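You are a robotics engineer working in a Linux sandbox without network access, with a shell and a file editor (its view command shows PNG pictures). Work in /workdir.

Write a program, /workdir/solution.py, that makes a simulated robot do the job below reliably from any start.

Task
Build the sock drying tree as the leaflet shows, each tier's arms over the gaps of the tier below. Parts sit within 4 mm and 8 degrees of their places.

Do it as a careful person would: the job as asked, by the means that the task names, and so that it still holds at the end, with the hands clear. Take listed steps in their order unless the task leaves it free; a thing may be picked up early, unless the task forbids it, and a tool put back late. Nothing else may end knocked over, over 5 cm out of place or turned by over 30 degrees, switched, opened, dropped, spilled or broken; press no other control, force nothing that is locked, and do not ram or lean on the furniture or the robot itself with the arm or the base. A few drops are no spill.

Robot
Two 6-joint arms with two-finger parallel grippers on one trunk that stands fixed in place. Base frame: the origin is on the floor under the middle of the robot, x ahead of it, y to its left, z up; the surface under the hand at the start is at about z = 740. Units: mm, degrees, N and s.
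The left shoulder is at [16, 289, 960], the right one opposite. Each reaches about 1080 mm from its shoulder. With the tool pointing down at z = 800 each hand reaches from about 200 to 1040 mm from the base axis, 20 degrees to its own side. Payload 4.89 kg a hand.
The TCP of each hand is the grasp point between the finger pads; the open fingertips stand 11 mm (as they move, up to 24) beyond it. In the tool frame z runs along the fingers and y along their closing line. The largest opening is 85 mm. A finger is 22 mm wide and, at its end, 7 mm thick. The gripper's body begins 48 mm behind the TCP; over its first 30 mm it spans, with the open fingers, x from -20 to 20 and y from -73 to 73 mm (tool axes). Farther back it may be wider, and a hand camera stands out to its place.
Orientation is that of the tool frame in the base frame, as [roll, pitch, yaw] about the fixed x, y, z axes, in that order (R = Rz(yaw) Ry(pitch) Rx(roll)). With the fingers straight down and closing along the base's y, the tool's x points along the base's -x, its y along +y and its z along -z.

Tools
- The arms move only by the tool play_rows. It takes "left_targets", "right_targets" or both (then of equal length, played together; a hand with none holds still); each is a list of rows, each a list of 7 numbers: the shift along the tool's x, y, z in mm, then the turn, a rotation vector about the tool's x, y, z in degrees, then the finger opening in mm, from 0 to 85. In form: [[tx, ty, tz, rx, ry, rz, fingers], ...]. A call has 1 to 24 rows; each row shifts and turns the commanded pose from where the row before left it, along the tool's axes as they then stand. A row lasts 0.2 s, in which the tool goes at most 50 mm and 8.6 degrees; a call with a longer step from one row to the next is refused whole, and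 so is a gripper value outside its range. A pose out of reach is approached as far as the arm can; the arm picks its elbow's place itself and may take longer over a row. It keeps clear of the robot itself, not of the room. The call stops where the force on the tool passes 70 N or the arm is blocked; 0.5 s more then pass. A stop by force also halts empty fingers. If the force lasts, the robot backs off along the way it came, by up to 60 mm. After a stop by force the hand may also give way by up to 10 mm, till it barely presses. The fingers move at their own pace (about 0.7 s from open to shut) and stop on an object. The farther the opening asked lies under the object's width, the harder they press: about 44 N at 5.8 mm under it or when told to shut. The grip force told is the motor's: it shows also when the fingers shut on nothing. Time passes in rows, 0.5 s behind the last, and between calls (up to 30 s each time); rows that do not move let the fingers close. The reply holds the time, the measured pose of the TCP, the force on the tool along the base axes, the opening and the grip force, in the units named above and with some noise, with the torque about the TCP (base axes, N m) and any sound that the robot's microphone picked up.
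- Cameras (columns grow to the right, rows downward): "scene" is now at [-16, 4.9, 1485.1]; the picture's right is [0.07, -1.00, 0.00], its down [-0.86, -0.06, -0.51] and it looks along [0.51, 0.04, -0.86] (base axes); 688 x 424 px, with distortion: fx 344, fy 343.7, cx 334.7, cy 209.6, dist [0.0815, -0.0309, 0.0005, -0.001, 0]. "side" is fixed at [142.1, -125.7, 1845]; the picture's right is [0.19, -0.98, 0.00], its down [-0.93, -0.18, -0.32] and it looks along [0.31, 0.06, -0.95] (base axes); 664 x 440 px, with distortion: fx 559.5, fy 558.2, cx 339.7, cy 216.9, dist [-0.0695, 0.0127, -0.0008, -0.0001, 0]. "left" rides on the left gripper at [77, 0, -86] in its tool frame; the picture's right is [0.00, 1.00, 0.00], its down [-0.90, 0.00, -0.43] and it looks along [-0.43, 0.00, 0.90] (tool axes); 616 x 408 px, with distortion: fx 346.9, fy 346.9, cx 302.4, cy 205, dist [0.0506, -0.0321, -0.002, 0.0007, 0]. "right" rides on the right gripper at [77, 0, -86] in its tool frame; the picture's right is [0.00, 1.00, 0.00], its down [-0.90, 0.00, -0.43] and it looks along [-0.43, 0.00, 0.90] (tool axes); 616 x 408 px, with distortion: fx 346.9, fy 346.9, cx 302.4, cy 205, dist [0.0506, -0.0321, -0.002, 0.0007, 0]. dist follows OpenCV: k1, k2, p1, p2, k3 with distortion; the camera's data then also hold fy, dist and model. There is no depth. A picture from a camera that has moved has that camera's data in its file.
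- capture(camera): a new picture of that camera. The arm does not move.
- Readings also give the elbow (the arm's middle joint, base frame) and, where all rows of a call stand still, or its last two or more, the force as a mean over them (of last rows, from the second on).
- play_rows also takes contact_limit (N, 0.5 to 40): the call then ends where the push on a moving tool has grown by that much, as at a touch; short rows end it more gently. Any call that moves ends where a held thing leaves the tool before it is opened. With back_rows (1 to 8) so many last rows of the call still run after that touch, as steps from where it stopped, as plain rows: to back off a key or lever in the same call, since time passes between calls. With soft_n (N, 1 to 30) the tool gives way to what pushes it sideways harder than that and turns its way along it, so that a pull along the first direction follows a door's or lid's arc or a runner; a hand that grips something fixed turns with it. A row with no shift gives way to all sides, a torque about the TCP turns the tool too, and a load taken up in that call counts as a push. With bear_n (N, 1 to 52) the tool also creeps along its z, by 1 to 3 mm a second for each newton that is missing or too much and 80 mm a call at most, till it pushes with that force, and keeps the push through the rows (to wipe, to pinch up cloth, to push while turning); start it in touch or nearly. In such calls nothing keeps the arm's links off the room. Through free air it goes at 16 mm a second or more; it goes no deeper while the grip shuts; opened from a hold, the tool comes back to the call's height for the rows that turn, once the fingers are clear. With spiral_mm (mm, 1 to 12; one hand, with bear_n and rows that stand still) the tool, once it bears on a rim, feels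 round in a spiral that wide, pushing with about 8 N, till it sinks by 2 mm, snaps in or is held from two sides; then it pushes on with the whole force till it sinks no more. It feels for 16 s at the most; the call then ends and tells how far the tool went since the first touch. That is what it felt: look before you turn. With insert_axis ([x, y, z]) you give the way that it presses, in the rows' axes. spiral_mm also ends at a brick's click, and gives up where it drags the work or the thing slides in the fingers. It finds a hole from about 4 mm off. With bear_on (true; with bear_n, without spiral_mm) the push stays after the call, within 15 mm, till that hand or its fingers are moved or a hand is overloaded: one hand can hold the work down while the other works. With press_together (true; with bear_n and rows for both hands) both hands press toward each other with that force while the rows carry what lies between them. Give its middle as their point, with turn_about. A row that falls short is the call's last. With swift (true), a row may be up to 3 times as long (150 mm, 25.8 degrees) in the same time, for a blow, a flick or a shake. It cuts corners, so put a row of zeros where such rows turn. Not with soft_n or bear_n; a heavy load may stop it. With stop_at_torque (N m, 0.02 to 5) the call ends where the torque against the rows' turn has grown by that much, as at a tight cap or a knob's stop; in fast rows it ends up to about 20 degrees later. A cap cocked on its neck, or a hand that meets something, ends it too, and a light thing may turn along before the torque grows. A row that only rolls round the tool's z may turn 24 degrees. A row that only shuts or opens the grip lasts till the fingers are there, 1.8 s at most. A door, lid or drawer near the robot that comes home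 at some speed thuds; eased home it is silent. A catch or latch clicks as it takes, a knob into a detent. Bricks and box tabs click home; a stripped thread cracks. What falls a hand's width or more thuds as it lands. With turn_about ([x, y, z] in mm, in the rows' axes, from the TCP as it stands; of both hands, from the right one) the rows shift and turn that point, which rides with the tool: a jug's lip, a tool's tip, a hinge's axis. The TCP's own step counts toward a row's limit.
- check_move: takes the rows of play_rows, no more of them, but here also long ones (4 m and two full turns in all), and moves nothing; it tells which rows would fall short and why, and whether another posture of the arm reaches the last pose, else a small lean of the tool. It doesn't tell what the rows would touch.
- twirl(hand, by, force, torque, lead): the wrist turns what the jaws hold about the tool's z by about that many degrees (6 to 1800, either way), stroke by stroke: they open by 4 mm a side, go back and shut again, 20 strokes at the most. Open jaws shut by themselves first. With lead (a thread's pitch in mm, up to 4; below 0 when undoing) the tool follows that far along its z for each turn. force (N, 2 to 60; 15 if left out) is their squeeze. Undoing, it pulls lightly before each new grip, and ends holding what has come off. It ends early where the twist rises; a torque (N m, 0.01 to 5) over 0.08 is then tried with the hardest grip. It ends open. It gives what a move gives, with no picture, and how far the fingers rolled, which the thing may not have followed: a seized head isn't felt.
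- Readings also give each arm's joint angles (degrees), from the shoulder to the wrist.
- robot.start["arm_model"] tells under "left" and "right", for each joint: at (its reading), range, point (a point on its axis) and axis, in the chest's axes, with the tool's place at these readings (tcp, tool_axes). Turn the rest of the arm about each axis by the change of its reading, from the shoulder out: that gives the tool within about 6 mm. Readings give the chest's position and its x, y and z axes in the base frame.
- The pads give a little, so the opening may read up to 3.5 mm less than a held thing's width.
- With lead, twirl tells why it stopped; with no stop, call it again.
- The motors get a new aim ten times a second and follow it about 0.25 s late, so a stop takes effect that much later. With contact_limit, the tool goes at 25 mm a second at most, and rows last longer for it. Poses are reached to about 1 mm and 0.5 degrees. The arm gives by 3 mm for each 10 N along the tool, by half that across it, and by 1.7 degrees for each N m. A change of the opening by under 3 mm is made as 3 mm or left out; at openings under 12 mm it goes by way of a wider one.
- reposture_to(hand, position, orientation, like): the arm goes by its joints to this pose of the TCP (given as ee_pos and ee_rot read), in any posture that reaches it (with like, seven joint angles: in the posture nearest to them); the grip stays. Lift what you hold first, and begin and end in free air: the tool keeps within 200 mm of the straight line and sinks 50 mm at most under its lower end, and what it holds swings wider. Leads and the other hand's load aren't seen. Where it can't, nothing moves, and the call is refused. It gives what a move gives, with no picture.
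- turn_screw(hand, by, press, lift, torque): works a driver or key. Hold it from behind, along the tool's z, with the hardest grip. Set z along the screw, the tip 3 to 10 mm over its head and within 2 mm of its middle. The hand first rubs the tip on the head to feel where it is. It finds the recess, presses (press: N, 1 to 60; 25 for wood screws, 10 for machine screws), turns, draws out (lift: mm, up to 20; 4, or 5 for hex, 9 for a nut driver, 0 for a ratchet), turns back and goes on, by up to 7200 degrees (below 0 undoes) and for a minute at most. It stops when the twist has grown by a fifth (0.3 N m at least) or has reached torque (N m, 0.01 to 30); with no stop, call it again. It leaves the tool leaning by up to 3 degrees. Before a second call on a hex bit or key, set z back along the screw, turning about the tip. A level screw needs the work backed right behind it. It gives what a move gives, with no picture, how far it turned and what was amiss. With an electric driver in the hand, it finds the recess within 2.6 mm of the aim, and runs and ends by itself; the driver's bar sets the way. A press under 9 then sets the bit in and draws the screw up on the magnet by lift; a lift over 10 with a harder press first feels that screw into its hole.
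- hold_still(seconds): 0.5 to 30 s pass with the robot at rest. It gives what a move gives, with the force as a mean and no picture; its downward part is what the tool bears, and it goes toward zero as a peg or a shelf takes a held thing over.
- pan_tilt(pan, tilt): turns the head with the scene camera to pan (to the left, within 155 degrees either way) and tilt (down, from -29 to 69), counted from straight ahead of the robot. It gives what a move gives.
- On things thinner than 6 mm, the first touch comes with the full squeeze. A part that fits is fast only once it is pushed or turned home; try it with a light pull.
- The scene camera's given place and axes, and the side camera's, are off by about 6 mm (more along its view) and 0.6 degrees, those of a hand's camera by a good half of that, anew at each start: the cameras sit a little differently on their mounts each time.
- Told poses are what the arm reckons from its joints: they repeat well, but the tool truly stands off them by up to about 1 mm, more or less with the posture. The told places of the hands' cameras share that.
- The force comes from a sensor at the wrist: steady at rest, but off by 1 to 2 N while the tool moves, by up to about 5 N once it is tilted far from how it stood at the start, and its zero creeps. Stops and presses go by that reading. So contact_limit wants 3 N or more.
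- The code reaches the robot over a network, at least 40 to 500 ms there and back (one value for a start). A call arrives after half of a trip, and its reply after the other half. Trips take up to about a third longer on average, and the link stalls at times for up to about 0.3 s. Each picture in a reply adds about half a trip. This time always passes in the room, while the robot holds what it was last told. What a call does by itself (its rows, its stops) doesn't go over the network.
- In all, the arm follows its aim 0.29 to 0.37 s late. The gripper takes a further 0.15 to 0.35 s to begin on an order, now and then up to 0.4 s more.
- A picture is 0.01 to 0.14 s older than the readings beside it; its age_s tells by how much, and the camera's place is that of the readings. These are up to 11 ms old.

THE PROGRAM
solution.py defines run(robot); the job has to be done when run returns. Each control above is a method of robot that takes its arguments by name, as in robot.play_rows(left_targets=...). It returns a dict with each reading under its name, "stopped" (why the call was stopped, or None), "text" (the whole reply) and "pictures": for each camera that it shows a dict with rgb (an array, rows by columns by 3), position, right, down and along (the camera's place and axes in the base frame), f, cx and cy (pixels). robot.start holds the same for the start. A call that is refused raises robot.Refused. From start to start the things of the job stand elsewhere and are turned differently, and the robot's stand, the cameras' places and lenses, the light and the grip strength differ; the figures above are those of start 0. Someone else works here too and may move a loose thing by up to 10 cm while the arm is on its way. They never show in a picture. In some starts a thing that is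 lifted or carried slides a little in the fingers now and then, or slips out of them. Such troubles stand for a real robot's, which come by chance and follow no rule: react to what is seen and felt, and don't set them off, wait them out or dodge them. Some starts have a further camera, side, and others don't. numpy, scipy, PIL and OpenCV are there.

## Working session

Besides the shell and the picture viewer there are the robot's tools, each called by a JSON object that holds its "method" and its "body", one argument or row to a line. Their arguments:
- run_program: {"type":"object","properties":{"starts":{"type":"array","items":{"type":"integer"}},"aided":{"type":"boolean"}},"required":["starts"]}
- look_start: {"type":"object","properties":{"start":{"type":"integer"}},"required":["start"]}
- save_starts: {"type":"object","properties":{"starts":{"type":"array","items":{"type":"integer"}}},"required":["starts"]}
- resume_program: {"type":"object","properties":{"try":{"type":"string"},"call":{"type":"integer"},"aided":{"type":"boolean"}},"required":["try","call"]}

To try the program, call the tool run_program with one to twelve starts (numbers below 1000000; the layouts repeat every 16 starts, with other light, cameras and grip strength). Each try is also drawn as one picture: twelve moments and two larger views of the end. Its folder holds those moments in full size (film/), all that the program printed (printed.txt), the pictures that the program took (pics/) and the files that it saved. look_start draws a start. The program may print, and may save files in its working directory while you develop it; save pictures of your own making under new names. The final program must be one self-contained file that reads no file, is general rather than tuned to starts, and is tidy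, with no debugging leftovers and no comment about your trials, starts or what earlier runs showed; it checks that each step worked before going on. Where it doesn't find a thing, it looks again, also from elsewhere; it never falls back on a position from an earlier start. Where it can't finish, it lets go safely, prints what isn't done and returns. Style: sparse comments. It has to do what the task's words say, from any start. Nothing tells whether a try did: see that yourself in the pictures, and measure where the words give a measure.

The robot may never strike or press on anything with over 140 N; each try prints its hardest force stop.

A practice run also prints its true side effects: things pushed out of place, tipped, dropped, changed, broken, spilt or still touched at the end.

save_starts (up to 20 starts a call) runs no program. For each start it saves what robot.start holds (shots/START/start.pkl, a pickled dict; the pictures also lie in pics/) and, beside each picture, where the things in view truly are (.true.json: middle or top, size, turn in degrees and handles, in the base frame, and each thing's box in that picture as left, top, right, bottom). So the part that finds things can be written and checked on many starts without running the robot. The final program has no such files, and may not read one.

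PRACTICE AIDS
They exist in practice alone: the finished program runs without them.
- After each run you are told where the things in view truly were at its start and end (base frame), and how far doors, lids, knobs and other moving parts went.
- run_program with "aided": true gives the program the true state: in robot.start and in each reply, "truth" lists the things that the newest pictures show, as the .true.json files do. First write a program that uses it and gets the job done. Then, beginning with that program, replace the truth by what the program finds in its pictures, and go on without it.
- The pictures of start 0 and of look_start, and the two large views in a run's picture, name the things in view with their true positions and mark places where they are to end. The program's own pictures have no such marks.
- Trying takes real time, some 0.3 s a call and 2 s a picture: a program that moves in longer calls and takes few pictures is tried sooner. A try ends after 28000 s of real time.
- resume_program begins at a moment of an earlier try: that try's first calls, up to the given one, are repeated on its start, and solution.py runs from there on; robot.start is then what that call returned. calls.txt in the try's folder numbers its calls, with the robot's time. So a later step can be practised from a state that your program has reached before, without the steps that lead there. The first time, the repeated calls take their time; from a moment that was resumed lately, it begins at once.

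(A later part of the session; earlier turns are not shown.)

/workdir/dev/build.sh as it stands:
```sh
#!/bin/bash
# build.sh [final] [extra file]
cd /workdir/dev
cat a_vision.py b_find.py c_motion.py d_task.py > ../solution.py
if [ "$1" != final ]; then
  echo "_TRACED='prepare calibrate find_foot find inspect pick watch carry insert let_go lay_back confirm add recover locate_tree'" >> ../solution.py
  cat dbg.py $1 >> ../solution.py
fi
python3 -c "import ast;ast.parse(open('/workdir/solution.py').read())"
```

```bash
cd /workdir/dev; sed -n 1,345p d_task.py
```

```text
# ---------------------------------------------------------------- the job

STEPS = [(STEM, None), (ARM, 0), (ARM, 1), (ARM, 2)] * 3 + [(FINIAL, None)]
DEPTH = {STEM: 18.0, ARM: 24.0, FINIAL: 12.0}
THICKNESS = {STEM: 28.0, ARM: 12.0, FINIAL: 30.0}
OPENING = {STEM: 42.0, ARM: 21.0, FINIAL: 44.0}
GRIP_BACK = {STEM: 14.0, ARM: 15.0, FINIAL: 8.0}
UPRIGHT_SLANTS = (0, 12, 22, 35, 47, 60, 72, 100, 122, 145)
SLANTS = {STEM: UPRIGHT_SLANTS, ARM: (45, 55, 65, 78, 90, 110), FINIAL: UPRIGHT_SLANTS}
STRAY_HOLDS = {STEM: (0, -11), ARM: (0, 28, -32), FINIAL: (0,)}
CALIBRATION_VIEWS = [(0, 75, 270), (-55, 62, 185), (30, 65, 175), (110, 62, 185), (70, 35, 230)]
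STAND_OFF = 16.0
POKES = [(0, 0), (-0.8, 0), (-2, 0), (2, 0), (0, 1.8), (0, -1.8), (-4, 0), (4, 0)]
ATTEMPTS = 10


class Job:
    def __init__(self, robot):
        self.robot = robot
        self.hands = self.left, self.right = Hand(robot, 'left'), Hand(robot, 'right')
        self.table = 740.0
        self.scene_shift, self.scene_balance = np.zeros(3), np.ones(3)
        self.keep_out = []
        self.tree = []
        self.loose = {STEM: [], ARM: [], FINIAL: []}
        self.vacant = {STEM: [], ARM: [], FINIAL: []}
        self.lost_at = None
        self.at_socket = None
        self.bumped = False
        self.setbacks = 0

    @property
    def finder(self):
        return Finder(self.table, self.tree)

    @property
    def foot(self):
        return self.tree[0][1][:3, 3]

    def hands_for(self, point):
        """Both hands, the nearer one first."""
        return self.hands if point[1] > self.foot[1] else self.hands[::-1]

    def other(self, hand):
        return self.right if hand is self.left else self.left

    def whim(self, size):
        """Shakes up a choice once the first choices have failed."""
        return size * min(self.setbacks, 3) * RANDOM.normal()

    # ------------------------------------------------------------ moving about

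    def cups(self):
        return self.vacant[STEM] + [T for T in self.loose[STEM] if not self.finder.astray(STEM, T)]

    def standing(self, without=None):
        loose = [(shape, T) for shape, poses in self.loose.items() for T in poses if T is not without]
        return self.tree + self.keep_out + loose + [(CUP, T) for T in self.cups()]

    def touches(self, body, path, margin, obstacles):
        for T in path:
            points = apply(T, body)
            if points[:, 2].min() < self.table + margin:
                return True
            for shape, at in obstacles:
                near = points[np.linalg.norm(points - at[:3, 3], axis=1) < shape.size + margin]
                if len(near) and shape.contains(apply(inverse(at), near), margin).any():
                    return True
        return False

    def blocked(self, hand, path, margin):
        body = gripper(hand.opening).surface(np.clip(margin, 3, 10))
        if hand.load:
            body = np.r_[body, apply(hand.load.grip, hand.load.shape.edges[::20, 0])]
        return self.touches(body, path, margin, self.standing() + self.other(hand).solids())

    def route(self, hand, goal, then=()):
        """A clear way up, across and down to the goal, from where the hand can go on to `then`."""
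        if any(hand.solve(T) is None for T in (goal, *then)):
            return None
        start = hand.aim
        low = max(start[2, 3], goal[2, 3])
        for height in (None, *(low + np.arange(0, 260, 35))):
            A, B = (start, goal) if height is None else (raised(T, height - T[2, 3]) for T in (start, goal))
            if hand.solve(B) is None:
                continue
            across = hand.swing(A, B)
            if self.blocked(hand, across, 22.0):
                continue
            path = line(start, A, 25) + across + line(B, goal, 20)
            if self.blocked(hand, line(B, goal, 15), 2.0):
                return None
            return path if hand.can_follow(path + list(then)) else None
        return None

    def travel(self, hand, goals):
        """Goes to the first of the goals that can be reached; tells whether there was one."""
        for goal in goals:
            path = self.route(hand, goal)
            if path:
                hand.follow(path)
                return True
        return False

    def park(self, hand):
        spots = [frame((x, y * hand.side, self.table + 290), -Z, -X) for x, y in ((470, 320), (520, 280), (520, 380))]
        if distance(hand.pose, spots[0]) > 5 and not self.travel(hand, spots):
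            raise Trouble(f'the {hand.name} hand has no clear way back')

    def back_off(self, hand, height=75.0):
        way, start = upward(hand.pose), hand.pose
        hand.aim = start
        hand.follow(line(start, shifted(start, 30 * way), 10)
                    + line(shifted(start, 30 * way), shifted(start, height * way), 20))

    def viewpoint(self, hand, target, azimuth, elevation, reach):
        back = np.cos(np.radians(elevation)) * heading(azimuth) + np.sin(np.radians(elevation)) * Z
        return frame(target + reach * back, -back, heading(azimuth - 90)) @ inverse(hand.lens)

    def overlook(self, hand, target, reach, asides=(0, 60, -60), elevations=(72, 89)):
        """A picture of the target from the first viewpoint that can be reached, or None."""
        hand.opening = 85.0
        aim = 180 + self.whim(6)
        goals = [self.viewpoint(hand, target, aim - hand.side * aside, elevation, reach + farther)
                 for farther in (0, 40, 80, 160) for aside in asides for elevation in elevations]
        return self.look(hand) if self.travel(hand, goals) else None

    # ------------------------------------------------------------ finding the foot and the tree

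    def look(self, hand):
        screens = [(gripper(h.width), h.pose) for h in self.hands]
        return View(self.robot.capture(camera=hand.name)['pictures'][hand.name], hand.mount, hand.balance, screens)

    def look_round(self):
        for hand in self.hands:
            self.park(hand)
        view = View(self.robot.capture(camera='scene')['pictures']['scene'], balance=self.scene_balance)
        view.pose = pose(self.scene_shift) @ view.pose
        return view

    def fit_foot(self, view, expected=()):
        for T in [*expected, *spot_foot(view, self.table)]:
            above = [(shape, pose((T - self.tree[0][1])[:3, 3]) @ P) for shape, P in self.tree[1:]]
            starts = T, search([view], Guess(FOOT, T, (4, 4, 4, 0.2, 0.2, 1)), above).pose
            foot = best_fit([view], [Guess(FOOT, P, (3, 3, 0.5 if above else 3, 0.2, 0.2, 0.1)) for P in starts], above)
            if foot.fit > GOOD_FIT + 0.05:
                trials = [Guess(SOCKET, foot.pose @ turn(Z, a), (0.4, 0.4, 0.4, 0.1, 0.1, 8)) for a in (0, 15, 30, 45)]
                return best_fit([view], trials, above, reaches=(2, 2, 1.5, 1.5)).pose
        return None

    def find_foot(self, hand, scene):
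        spots = [T[:3, 3] for _, T in self.tree[:1]]
        spots += [T[:3, 3] for T in spot_foot(scene, self.table) if T[0, 3] < 700 and abs(T[1, 3]) < 400]
        spots += [np.array([x, y, self.table]) for y in (0, 150, -150) for x in (420, 560)]
        height = self.tree[-1][1][2, 3] - self.table + 30 if self.tree[1:] else 0
        for spot in spots:
            view = self.overlook(hand, spot + height * Z, 270)
            foot = self.fit_foot(view) if view else None
            if foot is not None:
                return foot, view
        raise Trouble('the foot is not to be seen')

    def calibrate(self, hand, foot):
        """Finds how the hand's camera sits, and where the foot is, from several views of the foot."""
        views = []
        for aside, elevation, reach in CALIBRATION_VIEWS:
            view = self.overlook(hand, foot[:3, 3], reach, (aside, aside + 15, aside - 15),
                                 (elevation, elevation + 12, elevation + 24))
            if view is None:
                continue
            views.append(view)
            seen = self.fit_foot(view, [foot])
            if seen is None or distance(seen, foot) > (20 if len(views) < 3 else 6):
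                raise Trouble('the foot is not where it was')
            if len(views) == 1:
                foot = raised(seen, self.table + HUB_HEIGHT - seen[2, 3])
                hand.mount = hand.mount @ pose((foot[:3, 3] - seen[:3, 3]) @ views[0].pose[:3, :3])
            for view in views:
                view.pose = view.told @ hand.mount
            guess = Guess(FOOT, foot, (8, 8, 4, 0.05, 0.05, 4))
            hand.mount = hand.mount @ refine(views, [guess], slack=(0.5, 0.06), mount_slack=(3.5, 0.4),
                                             reaches=(12, 8, 5, 3, 2, 1.5, 1.5))
            foot = guess.pose
        if len(views) < 3 or guess.fit < GOOD_FIT:
            raise Trouble('the views of the foot are too few or disagree')
        hand.balance = hand.balance * white_balance(views[0], foot)
        return foot

    def prepare(self):
        self.tree = []
        for hand in self.hands:
            hand.mount = np.eye(4)
        scene = self.look_round()
        foot, _ = self.find_foot(self.right, scene)
        self.right.wall = table_edge(scene, self.table, foot[:3, 3]) + 25
        self.keep_out = [(LEAFLET, spot_leaflet(scene, self.table, foot[:3, 3]))]
        for hand in (self.right, self.left):
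            foot = self.calibrate(hand, foot)
            self.park(hand)
        self.table = foot[2, 3] - HUB_HEIGHT
        scene = self.look_round()
        for T in spot_foot(scene, self.table):
            if distance(T, foot) < 35:
                error = (foot - T)[:3, 3] * (1, 1, 0)
                self.scene_shift += error
                self.scene_balance *= white_balance(scene, T)
                self.keep_out = [(shape, shifted(at, error)) for shape, at in self.keep_out]
        self.tree = [(FOOT, foot)]

    def top(self):
        """Index of the tree's topmost stem, or of the foot."""
        return max(i for i, (shape, _) in enumerate(self.tree) if shape in (FOOT, STEM))

    def fit_top(self, views, extra=()):
        index = self.top()
        shape, T = self.tree[index]
        around = self.tree[:index] + self.tree[index + 1:] + list(extra)
        base = Guess(shape, T, (1, 1, 0.7, 0.4, 0.4, 1.5))
        refine(views, [base], around)
        if base.fit < GOOD_FIT:
            base = search(views, Guess(shape, T, (3, 3, 0.7, 0.7, 0.7, 5)), around)
            refine(views, [base], around)
        if base.fit < GOOD_FIT:
            raise Trouble('the tree is not where it was')
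        return base.pose

    def locate_tree(self, hand):
        """Finds the tree afresh, in case it was moved."""
        seen, view = self.find_foot(hand, self.look_round())
        shape, T = self.tree[self.top()]
        if shape is STEM:
            centred = shifted(T, (seen - T)[:3, 3] * (1, 1, 0))
            trials = [search([view], Guess(STEM, centred @ turn(Z, a), (1.5, 1.5, 0.5, 0.3, 0.3, 8)), count=600)
                      for a in range(-30, 31, 15)]
            seen = best_fit([view], trials).pose
        angle = wrap(bearing(seen[:3, 0]) - bearing(T[:3, 0]), 120 if shape is STEM else 60)
        if np.linalg.norm((seen - T)[:2, 3]) > 3 or abs(angle) > 4:
            motion = pose((*seen[:2, 3], 0)) @ turn(Z, angle) @ pose((*-T[:2, 3], 0))
            self.tree = [(shape, motion @ P) for shape, P in self.tree]

    # ------------------------------------------------------------ finding loose parts

    def inspect(self, shape, spot):
        """The loose parts of this shape about the spot, from two views."""
        hand = self.hands_for(spot)[0]
        self.park(self.other(hand))
        first = self.overlook(hand, spot, 310)
        box = spot[:2] - 230, spot[:2] + 230
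        marks = self.finder.marks(first, shape, box) if first else []
        second = self.overlook(hand, spot, 290, (110, 75, -70, 150), (68, 78)) if marks else None
        if second and shape is STEM and self.lost_at is not None and not self.loose[FINIAL]:
            self.loose[FINIAL] = self.finder.parts([first, second], FINIAL, self.finder.marks(first, FINIAL, box))
        return self.finder.parts([first, second], shape, marks) if second else []

    def likely_spots(self, shape):
        """Where to look: under a slip, where the head camera shows such parts, where the last one was
        taken, then all over the table."""
        marks = [T[:3, 3] for T in self.finder.marks(self.look_round(), shape)]
        marks = [p for p in marks if 110 < np.linalg.norm((p - self.foot)[:2]) < 560 and p[0] < self.foot[0] + 220]
        groups = [[q for q in marks if np.linalg.norm(p - q) < 170] for p in marks]
        places = [] if self.lost_at is None else [np.r_[self.lost_at[:2], self.table + 15]]
        places += [np.mean(group, 0) for group in sorted(groups, key=len, reverse=True)]
        places += [middle(shape, T) for T in self.vacant[shape][-1:]]
        places += [self.foot + (x, y, -20) for y in (0, 170, -170, 340, -340) for x in (-120, 0, 120)]
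        spots = []
        for p in places:
            if all(np.linalg.norm(p - q) > 70 for q in spots):
                spots.append(p)
        return spots

    def rank(self, shape, T):
        """Strays that cover stored arms or that the tree will overgrow go first, other strays last."""
        urgent = shape is ARM or np.linalg.norm((T[:3, 3] - self.foot)[:2]) < 190
        return self.finder.astray(shape, T) * (-1 if urgent else 1), T[0, 3] * (-1 if shape is ARM else 1)

    def find(self, step):
        """Adds to the list of the step's loose parts. After a loss it looks on a while for the lost one."""
        shape = step[0]
        due = sum(part is shape for part, _ in STEPS[len(self.tree) - 1:])
        for looks, spot in enumerate(self.likely_spots(shape)):
            seen = self.inspect(shape, spot)
            kept = [T for T in self.loose[shape]
                    if all(np.linalg.norm(middle(shape, T) - middle(shape, new)) > 22 for new in seen)]
            self.loose[shape] = sorted(seen + kept, key=lambda T: self.rank(shape, T))
            complete = len(self.loose[shape]) >= due
            settled = complete or self.lost_at is None or looks > 3 or any(self.finder.astray(shape, T) for T in seen)
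            if settled and any(self.plans(step)):
                self.lost_at = None
                return
            if complete:
                break
        self.loose[shape] = []
        raise Trouble(f'no {shape.name} is to be seen within reach')

    # ------------------------------------------------------------ picking up

    def grasps(self, hand, shape, T):
        """Tool poses that hold the part with the fingers off its support, best first."""
        axis, point = T[:3, 2], apply(T, HOLD_AT[shape] * Z)
        away = unit((point - hand.hinges[0]) * (1, 1, 0))
        if abs(axis[2]) > 0.9:
            radials = [T[:3, :3] @ heading(a) for a in range(0, 360, 60 if shape is STEM else 30)]
        else:
            radials = [rotation(axis * roll) @ unit(Z - axis[2] * axis) for roll in (0, 9, -9, 18, -18)]
        stray = self.finder.astray(shape, T)
        floor = max(self.table, lowest(shape, T) - (0 if stray else 8))
        fingers = gripper(OPENING[shape]).corners()
        options = []
        for slant, radial, along in product(SLANTS[shape], radials, STRAY_HOLDS[shape] if stray else [0]):
            c, s = np.cos(np.radians(slant)), np.sin(np.radians(slant))
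            back = c * axis + s * radial
            for flip in (1, -1) if slant else [1]:
                tool = frame(point + along * axis + GRIP_BACK[shape] * back, -back, flip * (c * radial - s * axis))
                lack = max(0.0, floor + 1.5 - apply(tool, fingers)[:, 2].min()) / max(back[2], 0.1)
                if back[2] < 0.55 or GRIP_BACK[shape] + lack > 24.5:
                    continue
                cost = slant + 70 * abs(tool[2, 1]) + 5 * lack + 25 * bool(along) + self.whim(6)
                cost += 0.08 * angle_between(tool[:3, 0], -away) if axis[2] > 0.9 else 16 * (flip < 0)
                options.append((cost, shifted(tool, lack * back)))
        return [tool for _, tool in sorted(options, key=lambda option: option[0])]

    def way_out(self, T):
        in_socket = T[2, 3] > self.table + 30 and np.linalg.norm(T[:2, 3] - self.foot[:2]) < 55 and T[2, 2] > 0.5
        return T[:3, 2] if in_socket else Z

    def holds(self, shape, part, obstacles):
        """The hands and grasps that get at the part."""
        body = gripper(OPENING[shape]).surface(3)
        for hand in self.hands_for(part[:3, 3])[:2 if abs(part[1, 3] - self.foot[1]) < 150 else 1]:
            for grasp in self.grasps(hand, shape, part):
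                down = [shifted(grasp, height * upward(grasp)) for height in (60, 40, 25, 15, 7, 0)]
                if (not self.touches(body, down[::-1], 0.5, [(shape, part)] + obstacles)
                        and all(hand.bend(T) < 157 for T in (grasp, down[0], raised(grasp, 120), raised(grasp, 180)))):
                    yield hand, grasp

    def direct_plans(self, step, part, obstacles):
        for hand, grasp in self.holds(step[0], part, obstacles):
            berth = next(self.berths(hand, step, Load(step, part, grasp), 16), None)
            if berth is not None:
                yield hand, part, grasp, berth

    def regrip_plans(self, step, part, obstacles):
        holds = self.holds(step[0], part, obstacles) if self.finder.astray(step[0], part) else []
```

```bash
cd /workdir/dev; sed -n 346,680p d_task.py
```

```text
        for hand, grasp in sorted(holds, key=lambda hold: hold[1][2, 2].round(1))[:8]:
            if next(self.lay_bys(hand, Load(step, part, grasp)), None) is not None:
                yield hand, part, grasp, None

    def plans(self, step):
        """Hand, part, grasp and the tool pose before the socket, or None if the grasp only serves to lay
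        a stray part down afresh. Those come last, unless the hand has just met something."""
        for planner in [self.direct_plans, self.regrip_plans][::-1 if self.bumped else 1]:
            for part in list(self.loose[step[0]]):
                yield from planner(step, part, self.standing(part))

    def pick(self, hand, step, part, grasp):
        shape = step[0]
        self.loose[shape] = [T for T in self.loose[shape] if T is not part]
        self.lost_at = middle(shape, part)
        seen = self.finder.again(self.look(hand), shape, part)
        if seen is None:
            if not self.finder.astray(shape, part):
                self.loose[shape], self.vacant[shape] = [], []
            raise Trouble(f'the {shape.name} is not where it was')
        grasp = seen @ inverse(part) @ grasp
        way = upward(grasp)
        hand.move(shifted(grasp, 60 * way), 15)
        if hand.play(line(hand.aim, grasp, 3.5) + [grasp], contact_limit=8):
            tips = apply(hand.pose, gripper(hand.opening).corners())[:, 2].min()
            if tips > apply(seen, HOLD_AT[shape] * Z)[2] - 3.5:
                self.bumped = not self.bumped
                self.back_off(hand, 50)
                raise Trouble(f'the hand met something beside the {shape.name}')
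            hand.play([shifted(hand.aim, way)] * 2)
        hand.grip(0.0)
        if abs(hand.width - THICKNESS[shape]) > 3.5:
            hand.grip(OPENING[shape])
            self.back_off(hand, 50)
            raise Trouble(f'the fingers missed the {shape.name}')
        hand.load = Load(step, seen, hand.pose, hand.width)
        self.lost_at, self.bumped = None, False
        if not self.finder.astray(shape, seen):
            self.vacant[shape] = [T for T in self.vacant[shape] if distance(T, seen) > 12] + [seen]
        out = shifted(hand.aim, 26 * self.way_out(seen))
        hand.follow(line(hand.aim, out, 6) + line(out, raised(out, 44), 20))

    def clear_places(self, load):
        """Places amid the stems' cups where a lying part would be free and easy to take."""
        shape, source = load.shape, load.source
        if shape is ARM or len(self.cups()) < 2:
            return
        others, centre = self.standing(source), middle(shape, source)
        amid = np.mean(self.cups(), 0)[:3, 3]
        amid[2] = centre[2] + self.table + 4 - lowest(shape, source)
        for aside, pointing in product((0, -30, -55), (0, 45, 90, -45)):
            yaw = pointing - bearing(source[:3, 2]) + self.whim(5)
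            place = pose(amid + aside * Y) @ turn(Z, yaw) @ pose(-centre) @ source
            if (not self.touches(shape.edges[::5, 0], [raised(place, 8)], 8, others)
                    and any(self.direct_plans(load.step, place, others))):
                yield place

    def lay_bys(self, hand, load):
        """Tool poses just over a place to put the part down, best an emptied one of its rack or cups."""
        shape, release = load.shape, inverse(load.grip)
        body = gripper(OPENING[shape]).surface(3)
        tools = [T @ turn(Z, a) @ release for T in self.vacant[shape][::-1] for a in range(0, 360, 10)
                 if all(distance(T, other) > 12 for other in self.loose[shape])]
        tools = sorted((T for T in tools if T[2, 2] < -0.5 and abs(T[2, 1]) < 0.3), key=lambda T: abs(T[2, 1]).round(1))
        for tool in chain(tools, (T @ release for T in self.clear_places(load))):
            over = raised(tool, 30)
            if (max(hand.bend(tool), hand.bend(over)) < 157
                    and not self.touches(body, [tool], 1, self.standing(load.source))):
                yield over

    def lay_back(self, hand):
        shape = hand.load.shape
        if not self.travel(hand, self.lay_bys(hand, hand.load)):
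            raise Trouble(f'there is no place to put the {shape.name} down')
        self.set_down(hand, 33)

    def set_down(self, hand, depth):
        hand.play(line(hand.aim, raised(hand.aim, -depth), 2.5), contact_limit=5)
        self.lost_at = hand.pose[:3, 3]
        self.let_go(hand, OPENING[hand.load.shape])

    def let_go(self, hand, opening):
        hand.load = None
        hand.grip(opening)
        self.back_off(hand)

    # ------------------------------------------------------------ fitting

    def seats(self, step):
        """The poses that the step's part may take on the tree."""
        shape, tube = step
        base, T = self.tree[self.top()]
        if shape is ARM:
            return [T @ TUBES[tube] @ turn(Z, a) for a in range(0, 360, 5)]
        top = T if base is FOOT else T @ pose(STEM_PITCH * Z)
        turns = range(0, 360, 60) if base is FOOT else range(60, 360, 120) if shape is STEM else range(0, 360, 10)
        return [top @ turn(Z, a) for a in turns]

    def holding(self, step, load, out):
        """Tool poses that hold the part `out` mm before its place."""
        return [T @ pose(out * Z) @ inverse(load.grip) for T in self.seats(step)]

    def berths(self, hand, step, load, roll, like=None):
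        """Tool poses before the socket from which the part can go in, with the fingers' closing line
        at most `roll` degrees off the level."""
        out = DEPTH[load.shape] + STAND_OFF
        like = frame(Z, -Z, -X) if like is None else like
        body = gripper(THICKNESS[load.shape] + 16).surface(3)
        pairs = [(ready, home) for ready, home in zip(self.holding(step, load, out), self.holding(step, load, 0))
                 if abs(ready[2, 1]) < np.sin(np.radians(roll)) and ready[2, 2] < -0.25]
        for ready, home in sorted(pairs, key=lambda p: angle_between(p[0][:3, 2], -Z) + 0.05 * twist(p[0], like)):
            path = [ready, home, shifted(home, 75 * upward(home))]
            if all(hand.bend(T) < 159 for T in path) and not self.touches(body, path, 4, self.tree + self.keep_out):
                yield ready

    def watch(self, hand, step, berth=None):
        """Puts the hand's camera where it sees the socket past the tree's arms, and a slide of the part
        between the fingers that are to be at `berth`."""
        socket = self.seats(step)[0]
        mouth, axis = socket[:3, 3], socket[:3, 2]
        centre = (np.r_[self.foot[:2], mouth[2]] + mouth) / 2 + 10 * Z
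        slide = np.cross(np.cross(axis, X + 2 * Z) if berth is None else berth[:3, 1], axis)
        worker = [] if berth is None else [(gripper(30), berth), (gripper(30), raised(berth, 80))]
        hand.opening = 85.0
        body = gripper(hand.opening).surface(10)
        options = []
        for azimuth in range(60, 151, 10):
            for elevation, reach in ((20, 290), (32, 290), (20, 335), (20, 380)):
                tool = self.viewpoint(hand, centre, hand.side * azimuth, elevation, reach)
                sight = unit((tool @ hand.lens)[:3, 3] - mouth)
                ray = mouth + 14 * axis + np.outer(np.arange(25, 160, 5), sight)
                hidden = any(shape.contains(apply(inverse(T), ray), 9).any() for shape, T in self.tree if shape is ARM)
                shows = abs(unit(np.cross(axis, sight)) @ unit(slide))
                merit = min(shows, 0.9) * 290 / reach - 0.3 * hidden - 0.002 * abs(azimuth - 105) - 0.004 * elevation + self.whim(0.08)
                options.append((merit, tool))
        options.sort(key=lambda option: -option[0])
        if not self.travel(hand, (tool for _, tool in options if not self.touches(body, [tool], 35, worker))):
            raise Trouble(f'the {hand.name} camera has no view of the socket')

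    def fit_at_tree(self, hands, make_guess):
        """Fits the top of the tree, and a part at it, to the pictures of the hands."""
        views = [self.look(hand) for hand in hands]
        index, first = self.top(), make_guess()
        shape, T = self.tree[index][0], self.fit_top(views, [(first.shape, first.pose)])
        self.tree[index] = (shape, T)
        trials = []
        for part in (make_guess(), search(views, make_guess(), self.tree)):
            trials.append((part, Guess(shape, T, (1, 1, 0.7, 0.4, 0.4, 1.5))))
            refine(views, trials[-1], self.tree[:index] + self.tree[index + 1:])
        part, base = max(trials, key=lambda pair: pair[0].fit)
        self.tree[index] = (shape, base.pose)
        return part

    def measure(self, hand):
        """Finds how the part sits in the fingers now."""
        load = hand.load
        T = hand.pose @ load.grip
        about = pose(apply(T, HOLD_AT[load.shape] * Z), hand.pose[:3, :3])
        for play in (5, 12):
            spread = (play, 0.6, play, 0.8, 1.5 * play, 5 if load.shape is STEM else 0.8)
            held = self.fit_at_tree(self.hands, lambda: Guess(load.shape, T, spread, about))
            if held.fit > GOOD_FIT - 0.08:
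                load.grip = inverse(hand.pose) @ held.pose
                return
        raise Trouble(f'the held {load.shape.name} is not to be seen')

    def carry(self, hand, step, like):
        self.fit_top([self.look(self.other(hand))])
        for ready in self.berths(hand, step, hand.load, 35, like):
            path = self.route(hand, ready, [ready @ hand.load.grip @ pose(-40 * Z) @ inverse(hand.load.grip)])
            if path:
                hand.follow(path)
                return
        raise Trouble('the socket is out of reach')

    def before_socket(self, hand, step, out):
        return min(self.holding(step, hand.load, out), key=lambda T: twist(T, hand.pose))

    def line_up(self, hand, step):
        for _ in range(4):
            self.measure(hand)
            ready = self.before_socket(hand, step, DEPTH[step[0]] + STAND_OFF)
            if distance(ready, hand.pose) < 4 and twist(ready, hand.pose) < 4:
                return
            if hand.solve(ready) is None or twist(ready, hand.pose) > 15:
                self.carry(hand, step, hand.pose)
            else:
                hand.move(ready, 10)
        raise Trouble(f'the {step[0].name} does not stay put in the fingers')

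    def insert(self, hand, step):
        """Pushes the part in gently; where it meets the rim, tries again a little to one side.

        The upper tiers have play: they yield to an arm that enters high but wedge one that enters low.
        An arm is drawn back flatter than its tube, so that it cannot lift the stem out."""
        shape, depth = step[0], DEPTH[step[0]]
        high = 1.6 * (sum(part is STEM for part, _ in self.tree) - 1) if shape is ARM else 0.0
        for x, y in POKES:
            self.line_up(hand, step)
            ready, socket = hand.aim, self.seats(step)[0]
            near, inside, home = (shifted(self.before_socket(hand, step, out), socket[:3, :2] @ (x - rise, y))
                                  for out, rise in ((depth + 4, high), (depth - 8, high), (-0.7, 0.2 * high)))
            way = line(ready, near, 4) + line(near, inside, 1.8) + line(inside, home, 1.8)
            for limit in (6, 10):
                hand.play(way + [home] * 2, contact_limit=limit)
                hand.check_load()
                short = apply(inverse(socket), (hand.pose @ hand.load.grip)[:3, 3])[2]
                if not 2.0 < short < depth - 6:
                    break
                way = line(hand.aim, home, 1)
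            if short < 5:
                return
            hand.aim = hand.pose
            clear = shifted(hand.pose, (depth + 8 - short) * (socket[:3, 2] + 0.45 * (shape is ARM) * socket[:3, 0]))
            hand.follow(line(hand.aim, clear, 5) + line(clear, ready, 5))
        raise Trouble(f'the {shape.name} does not go in')

    def confirm(self, step, spread):
        """Looks whether the part that was left at the socket sits in its place; if so, it joins the tree."""
        def place():
            return min(self.seats(step), key=lambda T: twist(T, self.at_socket))

        part = self.fit_at_tree(self.hands, lambda: Guess(step[0], place(), spread, place()))
        error = inverse(place()) @ part.pose
        if part.fit > GOOD_FIT and np.linalg.norm(error[:3, 3]) < 3 and angle_between(error[:3, 2], Z) < 6:
            self.tree.append((step[0], part.pose))
            self.at_socket = None
        return part

    # ------------------------------------------------------------ steps

    def fetch(self, step):
        """Takes a loose part, with the other hand's camera on the socket."""
        shape = step[0]
        if self.lost_at is not None or not self.loose[shape]:
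            self.find(step)
        for hand, part, grasp, berth in self.plans(step):
            hand.opening = OPENING[shape]
            path = self.route(hand, shifted(grasp, 60 * upward(grasp)), [grasp])
            if path:
                hand.follow(path)
                if berth is not None:
                    self.watch(self.other(hand), step, berth)
                self.pick(hand, step, part, grasp)
                return hand, berth
        self.loose[shape] = []
        raise Trouble(f'the {shape.name} is out of reach')

    def add(self, step):
        shape = step[0]
        hand = next((hand for hand in self.hands if hand.load), None)
        if hand is None and self.at_socket is not None:
            for hand in self.hands:
                self.watch(hand, step)
            part = self.confirm(step, (3, 3, 8, 6, 6, 12))
            if self.at_socket is None:
                self.lost_at = None
                return
            self.at_socket, self.lost_at = None, self.at_socket[:3, 3]
            if part.fit > GOOD_FIT + 0.07:
                self.loose[shape].insert(0, part.pose)
                self.lost_at = None
            hand = None
        if hand is None:
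            hand, berth = self.fetch(step)
        else:
            berth = next(self.berths(hand, step, hand.load, 35), None) if hand.load.tries < 2 else None
            if berth is not None:
                self.watch(self.other(hand), step, berth)
        if berth is None:
            self.lay_back(hand)
            raise Trouble(f'the {shape.name} needs another grip')
        hand.load.tries += 1
        try:
            self.carry(hand, step, berth)
            self.insert(hand, step)
        finally:
            part = hand.pose @ hand.load.grip
            self.at_socket = part if distance(part, self.seats(step)[0]) < 120 else None
        self.let_go(hand, THICKNESS[shape] + 16)
        self.confirm(step, (0.5, 0.5, 4, 1.5, 1.5, 2))
        if self.at_socket is not None:
            raise Trouble(f'the {shape.name} does not seem to sit in its place')

    def recover(self):
        """Takes stock after a step went wrong, and brings the hands back out of the way."""
        for hand in self.hands:
            hand.refresh()
            if hand.load and hand.is_empty():
                self.lost_at = hand.pose[:3, 3]
                hand.load = None
                hand.grip(30.0)
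                self.back_off(hand, 40)
        if self.tree:
            self.locate_tree(self.left if self.right.load else self.right)

    def persist(self, action, *arguments):
        for attempt in range(ATTEMPTS):
            self.setbacks = attempt
            try:
                if attempt:
                    self.recover()
                return action(*arguments)
            except Trouble as trouble:
                print(f'Setback: {trouble}.')
        raise Trouble('too many setbacks')

    def withdraw(self, hand):
        """Puts down what the hand may still hold and takes it out of the way."""
        if hand.load:
            with suppress(Trouble):
                self.lay_back(hand)
        if hand.load:
            with suppress(Trouble):
                self.travel(hand, [raised(hand.load.source, 40) @ inverse(hand.load.grip)])
            self.set_down(hand, hand.aim[2, 3] - self.table)
        self.park(hand)


def run(robot):
    job = Job(robot)
    try:
        job.persist(job.prepare)
        for step in STEPS:
            job.persist(job.add, step)
        print('The tree is built.')
    except Trouble as trouble:
        missing = [shape.name for shape, _ in STEPS[len(job.tree[1:]):]]
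        print(f'Stopped after {trouble}. Not fitted: {", ".join(missing)}.')
    for hand in job.hands:
        try:
            job.withdraw(hand)
        except Trouble as trouble:
            print(f'Not cleared away: {trouble}.')
```

```bash
cd /workdir/dev; sed -i 's/^STEPS\[:\] = .*/STEPS[:] = [(STEM, None)] * 3/' x_lift.py; ./build.sh x_lift.py
```

```text
(no output)
```

{"method": "run_program", "body": {
  "starts": [1008,1009,1011,1014,1015,1023],
  "aided": true
}}

```text
start 1008: the program ran to its end; ended at 509 s after 217 calls; force stops 0; side effects: none; picture: runs/030_start1008/film.png
truly, at the start (base frame, mm): drying tree foot middle [413.0, 3.0, 758.0], turned 89.0 degrees; tree stem middle [481.0, 235.0, 784.0], turned -76.0 degrees; wooden arm middle [275.0, -251.0, 762.0], turned 177.0 degrees; wooden arm middle [308.0, -253.0, 762.0], turned -3.0 degrees; wooden arm middle [340.0, -254.0, 762.0], turned -3.0 degrees; tree stem middle [390.0, 327.0, 784.0], turned -36.0 degrees; wooden arm middle [372.0, -256.0, 762.0], turned -3.0 degrees; wooden arm middle [404.0, -257.0, 762.0], turned -3.0 degrees; wooden arm middle [434.0, -259.0, 762.0], turned 177.0 degrees; tree stem middle [298.0, 223.0, 784.0], turned -106.0 degrees; wooden arm middle [467.0, -261.0, 762.0], turned -3.0 degrees; wooden arm middle [499.0, -262.0, 762.0], turned -3.0 degrees; wooden arm middle [530.0, -264.0, 762.0], turned 177.0 degrees; wooden finial middle [278.0, 340.0, 767.0], turned -86.0 degrees; drying tree leaflet middle [768.0, 17.0, 873.0], turned -90.0 degrees; grey dowel tray middle [403.0, -259.0, 751.0], turned -93.0 degrees
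truly, at the end (base frame, mm): drying tree foot middle [413.0, 3.0, 758.0], turned 89.0 degrees; tree stem middle [421.0, -2.0, 917.0], turned -31.0 degrees; wooden arm middle [275.0, -251.0, 762.0], turned 177.0 degrees; wooden arm middle [308.0, -253.0, 762.0], turned -3.0 degrees; wooden arm middle [340.0, -254.0, 762.0], turned -3.0 degrees; tree stem middle [406.0, -1.0, 797.0], turned -152.0 degrees; wooden arm middle [372.0, -256.0, 762.0], turned -3.0 degrees; wooden arm middle [404.0, -257.0, 762.0], turned -3.0 degrees; wooden arm middle [434.0, -259.0, 762.0], turned 177.0 degrees; tree stem middle [414.0, -6.0, 857.0], turned -92.0 degrees; wooden arm middle [467.0, -261.0, 762.0], turned -3.0 degrees; wooden arm middle [499.0, -262.0, 762.0], turned -3.0 degrees; wooden arm middle [530.0, -264.0, 762.0], turned 177.0 degrees; wooden finial middle [278.0, 340.0, 767.0], turned -86.0 degrees; grey dowel tray middle [403.0, -259.0, 751.0], turned -93.0 degrees; grey stem tray middle [387.0, 282.0, 751.0], turned -86.0 degrees
INJ stem 0 ['([362.0, 227.0, 762.0], -70.0, 66)'] @64
Setback: the stem slipped out. @64
INJ stem 1 ['([362.0, 227.0, 762.0], -70.0, 66)', '([545.0, 197.0, 767.0], -144.0, 117)'] @116
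Setback: the stem slipped out. @116
INJ stem 2 ['([538.0, 201.0, 764.0], -148.0, 81)'] @166
Setback: the stem slipped out. @166
The tree is built. @207
END t=509 calls=211 cpu=193 @211

start 1009: the program ran to its end; ended at 482 s after 220 calls; force stops 0; side effects: none; picture: runs/030_start1009/film.png
truly, at the start (base frame, mm): drying tree foot middle [344.0, -7.0, 758.0], turned 82.0 degrees; tree stem middle [513.0, 278.0, 784.0], turned -80.0 degrees; wooden arm middle [284.0, -336.0, 762.0], turned -171.0 degrees; wooden arm middle [316.0, -331.0, 762.0], turned 9.0 degrees; wooden arm middle [348.0, -326.0, 762.0], turned 9.0 degrees; tree stem middle [427.0, 375.0, 784.0], turned -40.0 degrees; wooden arm middle [379.0, -321.0, 762.0], turned 9.0 degrees; wooden arm middle [411.0, -316.0, 762.0], turned 9.0 degrees; wooden arm middle [442.0, -311.0, 762.0], turned -171.0 degrees; tree stem middle [329.0, 277.0, 784.0], turned -110.0 degrees; wooden arm middle [474.0, -305.0, 762.0], turned 9.0 degrees; wooden arm middle [506.0, -300.0, 762.0], turned 9.0 degrees; wooden arm middle [536.0, -295.0, 762.0], turned -171.0 degrees; wooden finial middle [316.0, 395.0, 767.0], turned -90.0 degrees; drying tree leaflet middle [788.0, 30.0, 873.0], turned -108.0 degrees; grey dowel tray middle [411.0, -318.0, 751.0], turned -81.0 degrees
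truly, at the end (base frame, mm): drying tree foot middle [344.0, -7.0, 758.0], turned 82.0 degrees; tree stem middle [336.0, -10.0, 917.0], turned -159.0 degrees; wooden arm middle [284.0, -336.0, 762.0], turned -171.0 degrees; wooden arm middle [316.0, -331.0, 762.0], turned 9.0 degrees; wooden arm middle [348.0, -326.0, 762.0], turned 9.0 degrees; tree stem middle [345.0, 1.0, 797.0], turned 81.0 degrees; wooden arm middle [379.0, -321.0, 762.0], turned 9.0 degrees; wooden arm middle [411.0, -316.0, 762.0], turned 9.0 degrees; wooden arm middle [442.0, -311.0, 762.0], turned -171.0 degrees; tree stem middle [342.0, -15.0, 857.0], turned -99.0 degrees; wooden arm middle [474.0, -305.0, 762.0], turned 9.0 degrees; wooden arm middle [506.0, -300.0, 762.0], turned 9.0 degrees; wooden arm middle [536.0, -295.0, 762.0], turned -171.0 degrees; wooden finial middle [316.0, 395.0, 767.0], turned -90.0 degrees; grey stem tray middle [421.0, 331.0, 751.0], turned -90.0 degrees; grey dowel tray middle [411.0, -318.0, 751.0], turned -81.0 degrees
INJ stem 0 ['([342.0, 232.0, 766.0], -161.0, 90)'] @61
Setback: the stem slipped out. @61
INJ stem 1 ['([342.0, 232.0, 766.0], -161.0, 90)', '([459.0, 325.0, 774.0], -55.0, 66)'] @114
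Setback: the stem slipped out. @114
INJ stem 2 ['([445.0, 334.0, 774.0], -62.0, 66)'] @167
Setback: the stem slipped out. @167
The tree is built. @210
END t=482 calls=214 cpu=139 @214

start 1011: the program ran to its end; ended at 446 s after 225 calls; force stops 0; side effects: none; picture: runs/030_start1011/film.png
truly, at the start (base frame, mm): drying tree foot middle [439.0, 4.0, 758.0], turned -13.0 degrees; tree stem middle [532.0, 284.0, 784.0], turned -80.0 degrees; wooden arm middle [334.0, -248.0, 762.0], turned -180.0 degrees; wooden arm middle [367.0, -248.0, 762.0], turned 0.0 degrees; wooden arm middle [399.0, -248.0, 762.0], turned 0.0 degrees; tree stem middle [447.0, 381.0, 784.0], turned -40.0 degrees; wooden arm middle [431.0, -248.0, 762.0], turned 0.0 degrees; wooden arm middle [463.0, -248.0, 762.0], turned 0.0 degrees; wooden arm middle [494.0, -248.0, 762.0], turned -180.0 degrees; tree stem middle [348.0, 284.0, 784.0], turned -110.0 degrees; wooden arm middle [527.0, -248.0, 762.0], turned 0.0 degrees; wooden arm middle [559.0, -248.0, 762.0], turned 0.0 degrees; wooden arm middle [590.0, -248.0, 762.0], turned -180.0 degrees; wooden finial middle [335.0, 402.0, 767.0], turned -90.0 degrees; grey dowel tray middle [462.0, -250.0, 751.0], turned -90.0 degrees; grey stem tray middle [440.0, 337.0, 751.0], turned -90.0 degrees
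truly, at the end (base frame, mm): drying tree foot middle [439.0, 4.0, 758.0], turned -13.0 degrees; tree stem middle [437.0, 13.0, 917.0], turned 105.0 degrees; wooden arm middle [334.0, -248.0, 762.0], turned -180.0 degrees; wooden arm middle [367.0, -248.0, 762.0], turned 0.0 degrees; wooden arm middle [399.0, -248.0, 762.0], turned 0.0 degrees; tree stem middle [447.0, 3.0, 797.0], turned -15.0 degrees; wooden arm middle [431.0, -248.0, 762.0], turned 0.0 degrees; wooden arm middle [463.0, -248.0, 762.0], turned 0.0 degrees; wooden arm middle [494.0, -248.0, 762.0], turned -180.0 degrees; tree stem middle [431.0, 7.0, 857.0], turned 165.0 degrees; wooden arm middle [527.0, -248.0, 762.0], turned 0.0 degrees; wooden arm middle [559.0, -248.0, 762.0], turned 0.0 degrees; wooden arm middle [590.0, -248.0, 762.0], turned -180.0 degrees; wooden finial middle [336.0, 402.0, 767.0], turned -89.0 degrees; grey stem tray middle [441.0, 337.0, 751.0], turned -90.0 degrees; grey dowel tray middle [462.0, -250.0, 751.0], turned -90.0 degrees
INJ stem 0 ['([347.0, 339.0, 779.0], 98.0, 90)'] @61
Setback: the stem slipped out. @61
INJ stem 1 ['([347.0, 339.0, 779.0], 98.0, 90)', '([480.0, 247.0, 768.0], -42.0, 113)'] @114
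Setback: the stem slipped out. @114
INJ stem 2 ['([486.0, 260.0, 762.0], -61.0, 65)'] @170
Setback: the stem slipped out. @170
The tree is built. @215
END t=446 calls=219 cpu=143 @219

start 1014: the program ran to its end; ended at 369 s after 188 calls; force stops 0; side effects: none; picture: runs/030_start1014/film.png
truly, at the start (base frame, mm): drying tree foot middle [447.0, 66.0, 758.0], turned 109.0 degrees; tree stem middle [528.0, 363.0, 784.0], turned -78.0 degrees; wooden arm middle [337.0, -256.0, 762.0], turned -176.0 degrees; wooden arm middle [370.0, -253.0, 762.0], turned 4.0 degrees; wooden arm middle [402.0, -251.0, 762.0], turned 4.0 degrees; tree stem middle [439.0, 458.0, 784.0], turned -38.0 degrees; wooden arm middle [434.0, -248.0, 762.0], turned 4.0 degrees; wooden arm middle [466.0, -246.0, 762.0], turned 4.0 degrees; wooden arm middle [497.0, -243.0, 762.0], turned -176.0 degrees; tree stem middle [343.0, 356.0, 784.0], turned -108.0 degrees; wooden arm middle [530.0, -241.0, 762.0], turned 4.0 degrees; wooden arm middle [562.0, -238.0, 762.0], turned 4.0 degrees; wooden arm middle [592.0, -236.0, 762.0], turned -176.0 degrees; wooden finial middle [327.0, 474.0, 767.0], turned -88.0 degrees; grey dowel tray middle [465.0, -248.0, 751.0], turned -86.0 degrees; drying tree leaflet middle [822.0, 56.0, 873.0], turned -90.0 degrees
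truly, at the end (base frame, mm): drying tree foot middle [447.0, 66.0, 758.0], turned 109.0 degrees; tree stem middle [449.0, 58.0, 857.0], turned -71.0 degrees; wooden arm middle [337.0, -256.0, 762.0], turned -176.0 degrees; wooden arm middle [370.0, -253.0, 762.0], turned 4.0 degrees; wooden arm middle [402.0, -251.0, 762.0], turned 4.0 degrees; tree stem middle [454.0, 65.0, 917.0], turned -11.0 degrees; wooden arm middle [434.0, -248.0, 762.0], turned 4.0 degrees; wooden arm middle [466.0, -246.0, 762.0], turned 4.0 degrees; wooden arm middle [497.0, -243.0, 762.0], turned -176.0 degrees; tree stem middle [441.0, 60.0, 797.0], turned -131.0 degrees; wooden arm middle [530.0, -241.0, 762.0], turned 4.0 degrees; wooden arm middle [562.0, -238.0, 762.0], turned 4.0 degrees; wooden arm middle [592.0, -236.0, 762.0], turned -176.0 degrees; wooden finial middle [327.0, 474.0, 767.0], turned -88.0 degrees; grey dowel tray middle [465.0, -248.0, 751.0], turned -86.0 degrees; grey stem tray middle [434.0, 413.0, 751.0], turned -88.0 degrees
INJ stem 0 [] @61
INJ stem 1 ['([497.0, 447.0, 762.0], -85.0, 66)'] @87
Setback: the stem slipped out. @87
INJ stem 2 ['([499.0, 448.0, 763.0], -86.0, 69)'] @138
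Setback: the stem slipped out. @138
The tree is built. @178
END t=369 calls=182 cpu=131 @182

start 1015: the program ran to its end; ended at 738 s after 340 calls; force stops 0; side effects: none; picture: runs/030_start1015/film.png
truly, at the start (base frame, mm): drying tree foot middle [482.0, 46.0, 758.0], turned -94.0 degrees; tree stem middle [560.0, 310.0, 784.0], turned -73.0 degrees; wooden arm middle [333.0, -251.0, 762.0], turned -170.0 degrees; wooden arm middle [366.0, -245.0, 762.0], turned 10.0 degrees; wooden arm middle [397.0, -239.0, 762.0], turned 10.0 degrees; tree stem middle [463.0, 396.0, 784.0], turned -33.0 degrees; wooden arm middle [429.0, -234.0, 762.0], turned 10.0 degrees; wooden arm middle [460.0, -228.0, 762.0], turned 10.0 degrees; wooden arm middle [491.0, -222.0, 762.0], turned -170.0 degrees; tree stem middle [377.0, 287.0, 784.0], turned -103.0 degrees; wooden arm middle [523.0, -216.0, 762.0], turned 10.0 degrees; wooden arm middle [555.0, -211.0, 762.0], turned 10.0 degrees; wooden arm middle [585.0, -205.0, 762.0], turned -170.0 degrees; wooden finial middle [350.0, 403.0, 767.0], turned -83.0 degrees; drying tree leaflet middle [819.0, -20.0, 873.0], turned -100.0 degrees; grey stem tray middle [463.0, 351.0, 751.0], turned -83.0 degrees
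truly, at the end (base frame, mm): drying tree foot middle [513.0, 6.0, 758.0], turned -93.0 degrees; tree stem middle [513.0, -2.0, 857.0], turned -93.0 degrees; wooden arm middle [333.0, -251.0, 762.0], turned -170.0 degrees; wooden arm middle [366.0, -245.0, 762.0], turned 10.0 degrees; wooden arm middle [397.0, -239.0, 762.0], turned 10.0 degrees; tree stem middle [520.0, 2.0, 797.0], turned -33.0 degrees; wooden arm middle [429.0, -234.0, 762.0], turned 10.0 degrees; wooden arm middle [460.0, -228.0, 762.0], turned 10.0 degrees; wooden arm middle [491.0, -222.0, 762.0], turned -170.0 degrees; tree stem middle [514.0, 14.0, 917.0], turned 87.0 degrees; wooden arm middle [523.0, -216.0, 762.0], turned 10.0 degrees; wooden arm middle [555.0, -211.0, 762.0], turned 10.0 degrees; wooden arm middle [585.0, -205.0, 762.0], turned -170.0 degrees; wooden finial middle [351.0, 403.0, 767.0], turned -83.0 degrees; grey stem tray middle [463.0, 351.0, 751.0], turned -83.0 degrees; grey dowel tray middle [460.0, -230.0, 751.0], turned -80.0 degrees
Setback: the foot is not where it was. @17
INJ stem 0 ['([338.0, 292.0, 766.0], -83.0, 90)'] @78
Setback: the stem slipped out. @78
INJ stem 1 ['([338.0, 292.0, 766.0], -83.0, 90)'] @148
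Setback: the stem slipped out. @148
INJ stem 2 ['([301.0, 286.0, 764.0], -70.0, 113)'] @257
Setback: the stem slipped out. @257
Setback: the stem needs another grip. @290
The tree is built. @329
END t=737 calls=334 cpu=254 @334

start 1023: the program ran to its end; ended at 492 s after 223 calls; force stops 0; side effects: none; picture: runs/030_start1023/film.png
truly, at the start (base frame, mm): drying tree foot middle [603.0, 46.0, 758.0], turned -49.0 degrees; tree stem middle [752.0, 320.0, 784.0], turned -76.0 degrees; wooden arm middle [529.0, -288.0, 762.0], turned -177.0 degrees; wooden arm middle [562.0, -286.0, 762.0], turned 3.0 degrees; wooden arm middle [594.0, -285.0, 762.0], turned 3.0 degrees; tree stem middle [659.0, 411.0, 784.0], turned -36.0 degrees; wooden arm middle [626.0, -283.0, 762.0], turned 3.0 degrees; wooden arm middle [658.0, -281.0, 762.0], turned 3.0 degrees; wooden arm middle [689.0, -280.0, 762.0], turned -177.0 degrees; tree stem middle [568.0, 306.0, 784.0], turned -106.0 degrees; wooden arm middle [722.0, -278.0, 762.0], turned 3.0 degrees; wooden arm middle [754.0, -276.0, 762.0], turned 3.0 degrees; wooden arm middle [784.0, -275.0, 762.0], turned -177.0 degrees; wooden finial middle [547.0, 422.0, 767.0], turned -86.0 degrees; grey dowel tray middle [657.0, -283.0, 751.0], turned -87.0 degrees; grey stem tray middle [657.0, 365.0, 751.0], turned -86.0 degrees
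truly, at the end (base frame, mm): drying tree foot middle [603.0, 46.0, 758.0], turned -49.0 degrees; tree stem middle [598.0, 53.0, 917.0], turned 130.0 degrees; wooden arm middle [529.0, -288.0, 762.0], turned -177.0 degrees; wooden arm middle [562.0, -286.0, 762.0], turned 3.0 degrees; wooden arm middle [594.0, -285.0, 762.0], turned 3.0 degrees; tree stem middle [611.0, 48.0, 797.0], turned 10.0 degrees; wooden arm middle [626.0, -283.0, 762.0], turned 3.0 degrees; wooden arm middle [658.0, -281.0, 762.0], turned 3.0 degrees; wooden arm middle [689.0, -280.0, 762.0], turned -177.0 degrees; tree stem middle [606.0, 54.0, 857.0], turned 70.0 degrees; wooden arm middle [722.0, -278.0, 762.0], turned 3.0 degrees; wooden arm middle [754.0, -276.0, 762.0], turned 3.0 degrees; wooden arm middle [784.0, -275.0, 762.0], turned -177.0 degrees; wooden finial middle [547.0, 422.0, 767.0], turned -86.0 degrees; grey stem tray middle [657.0, 365.0, 751.0], turned -86.0 degrees; grey dowel tray middle [657.0, -283.0, 751.0], turned -87.0 degrees
INJ stem 0 ['([586.0, 385.0, 780.0], 76.0, 113)'] @62
Setback: the stem slipped out. @62
INJ stem 1 ['([586.0, 385.0, 780.0], 76.0, 113)', '([715.0, 373.0, 778.0], -46.0, 83)'] @116
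Setback: the stem slipped out. @116
INJ stem 2 ['([708.0, 379.0, 774.0], -47.0, 66)'] @170
Setback: the stem slipped out. @170
The tree is built. @213
END t=492 calls=217 cpu=157 @217
```

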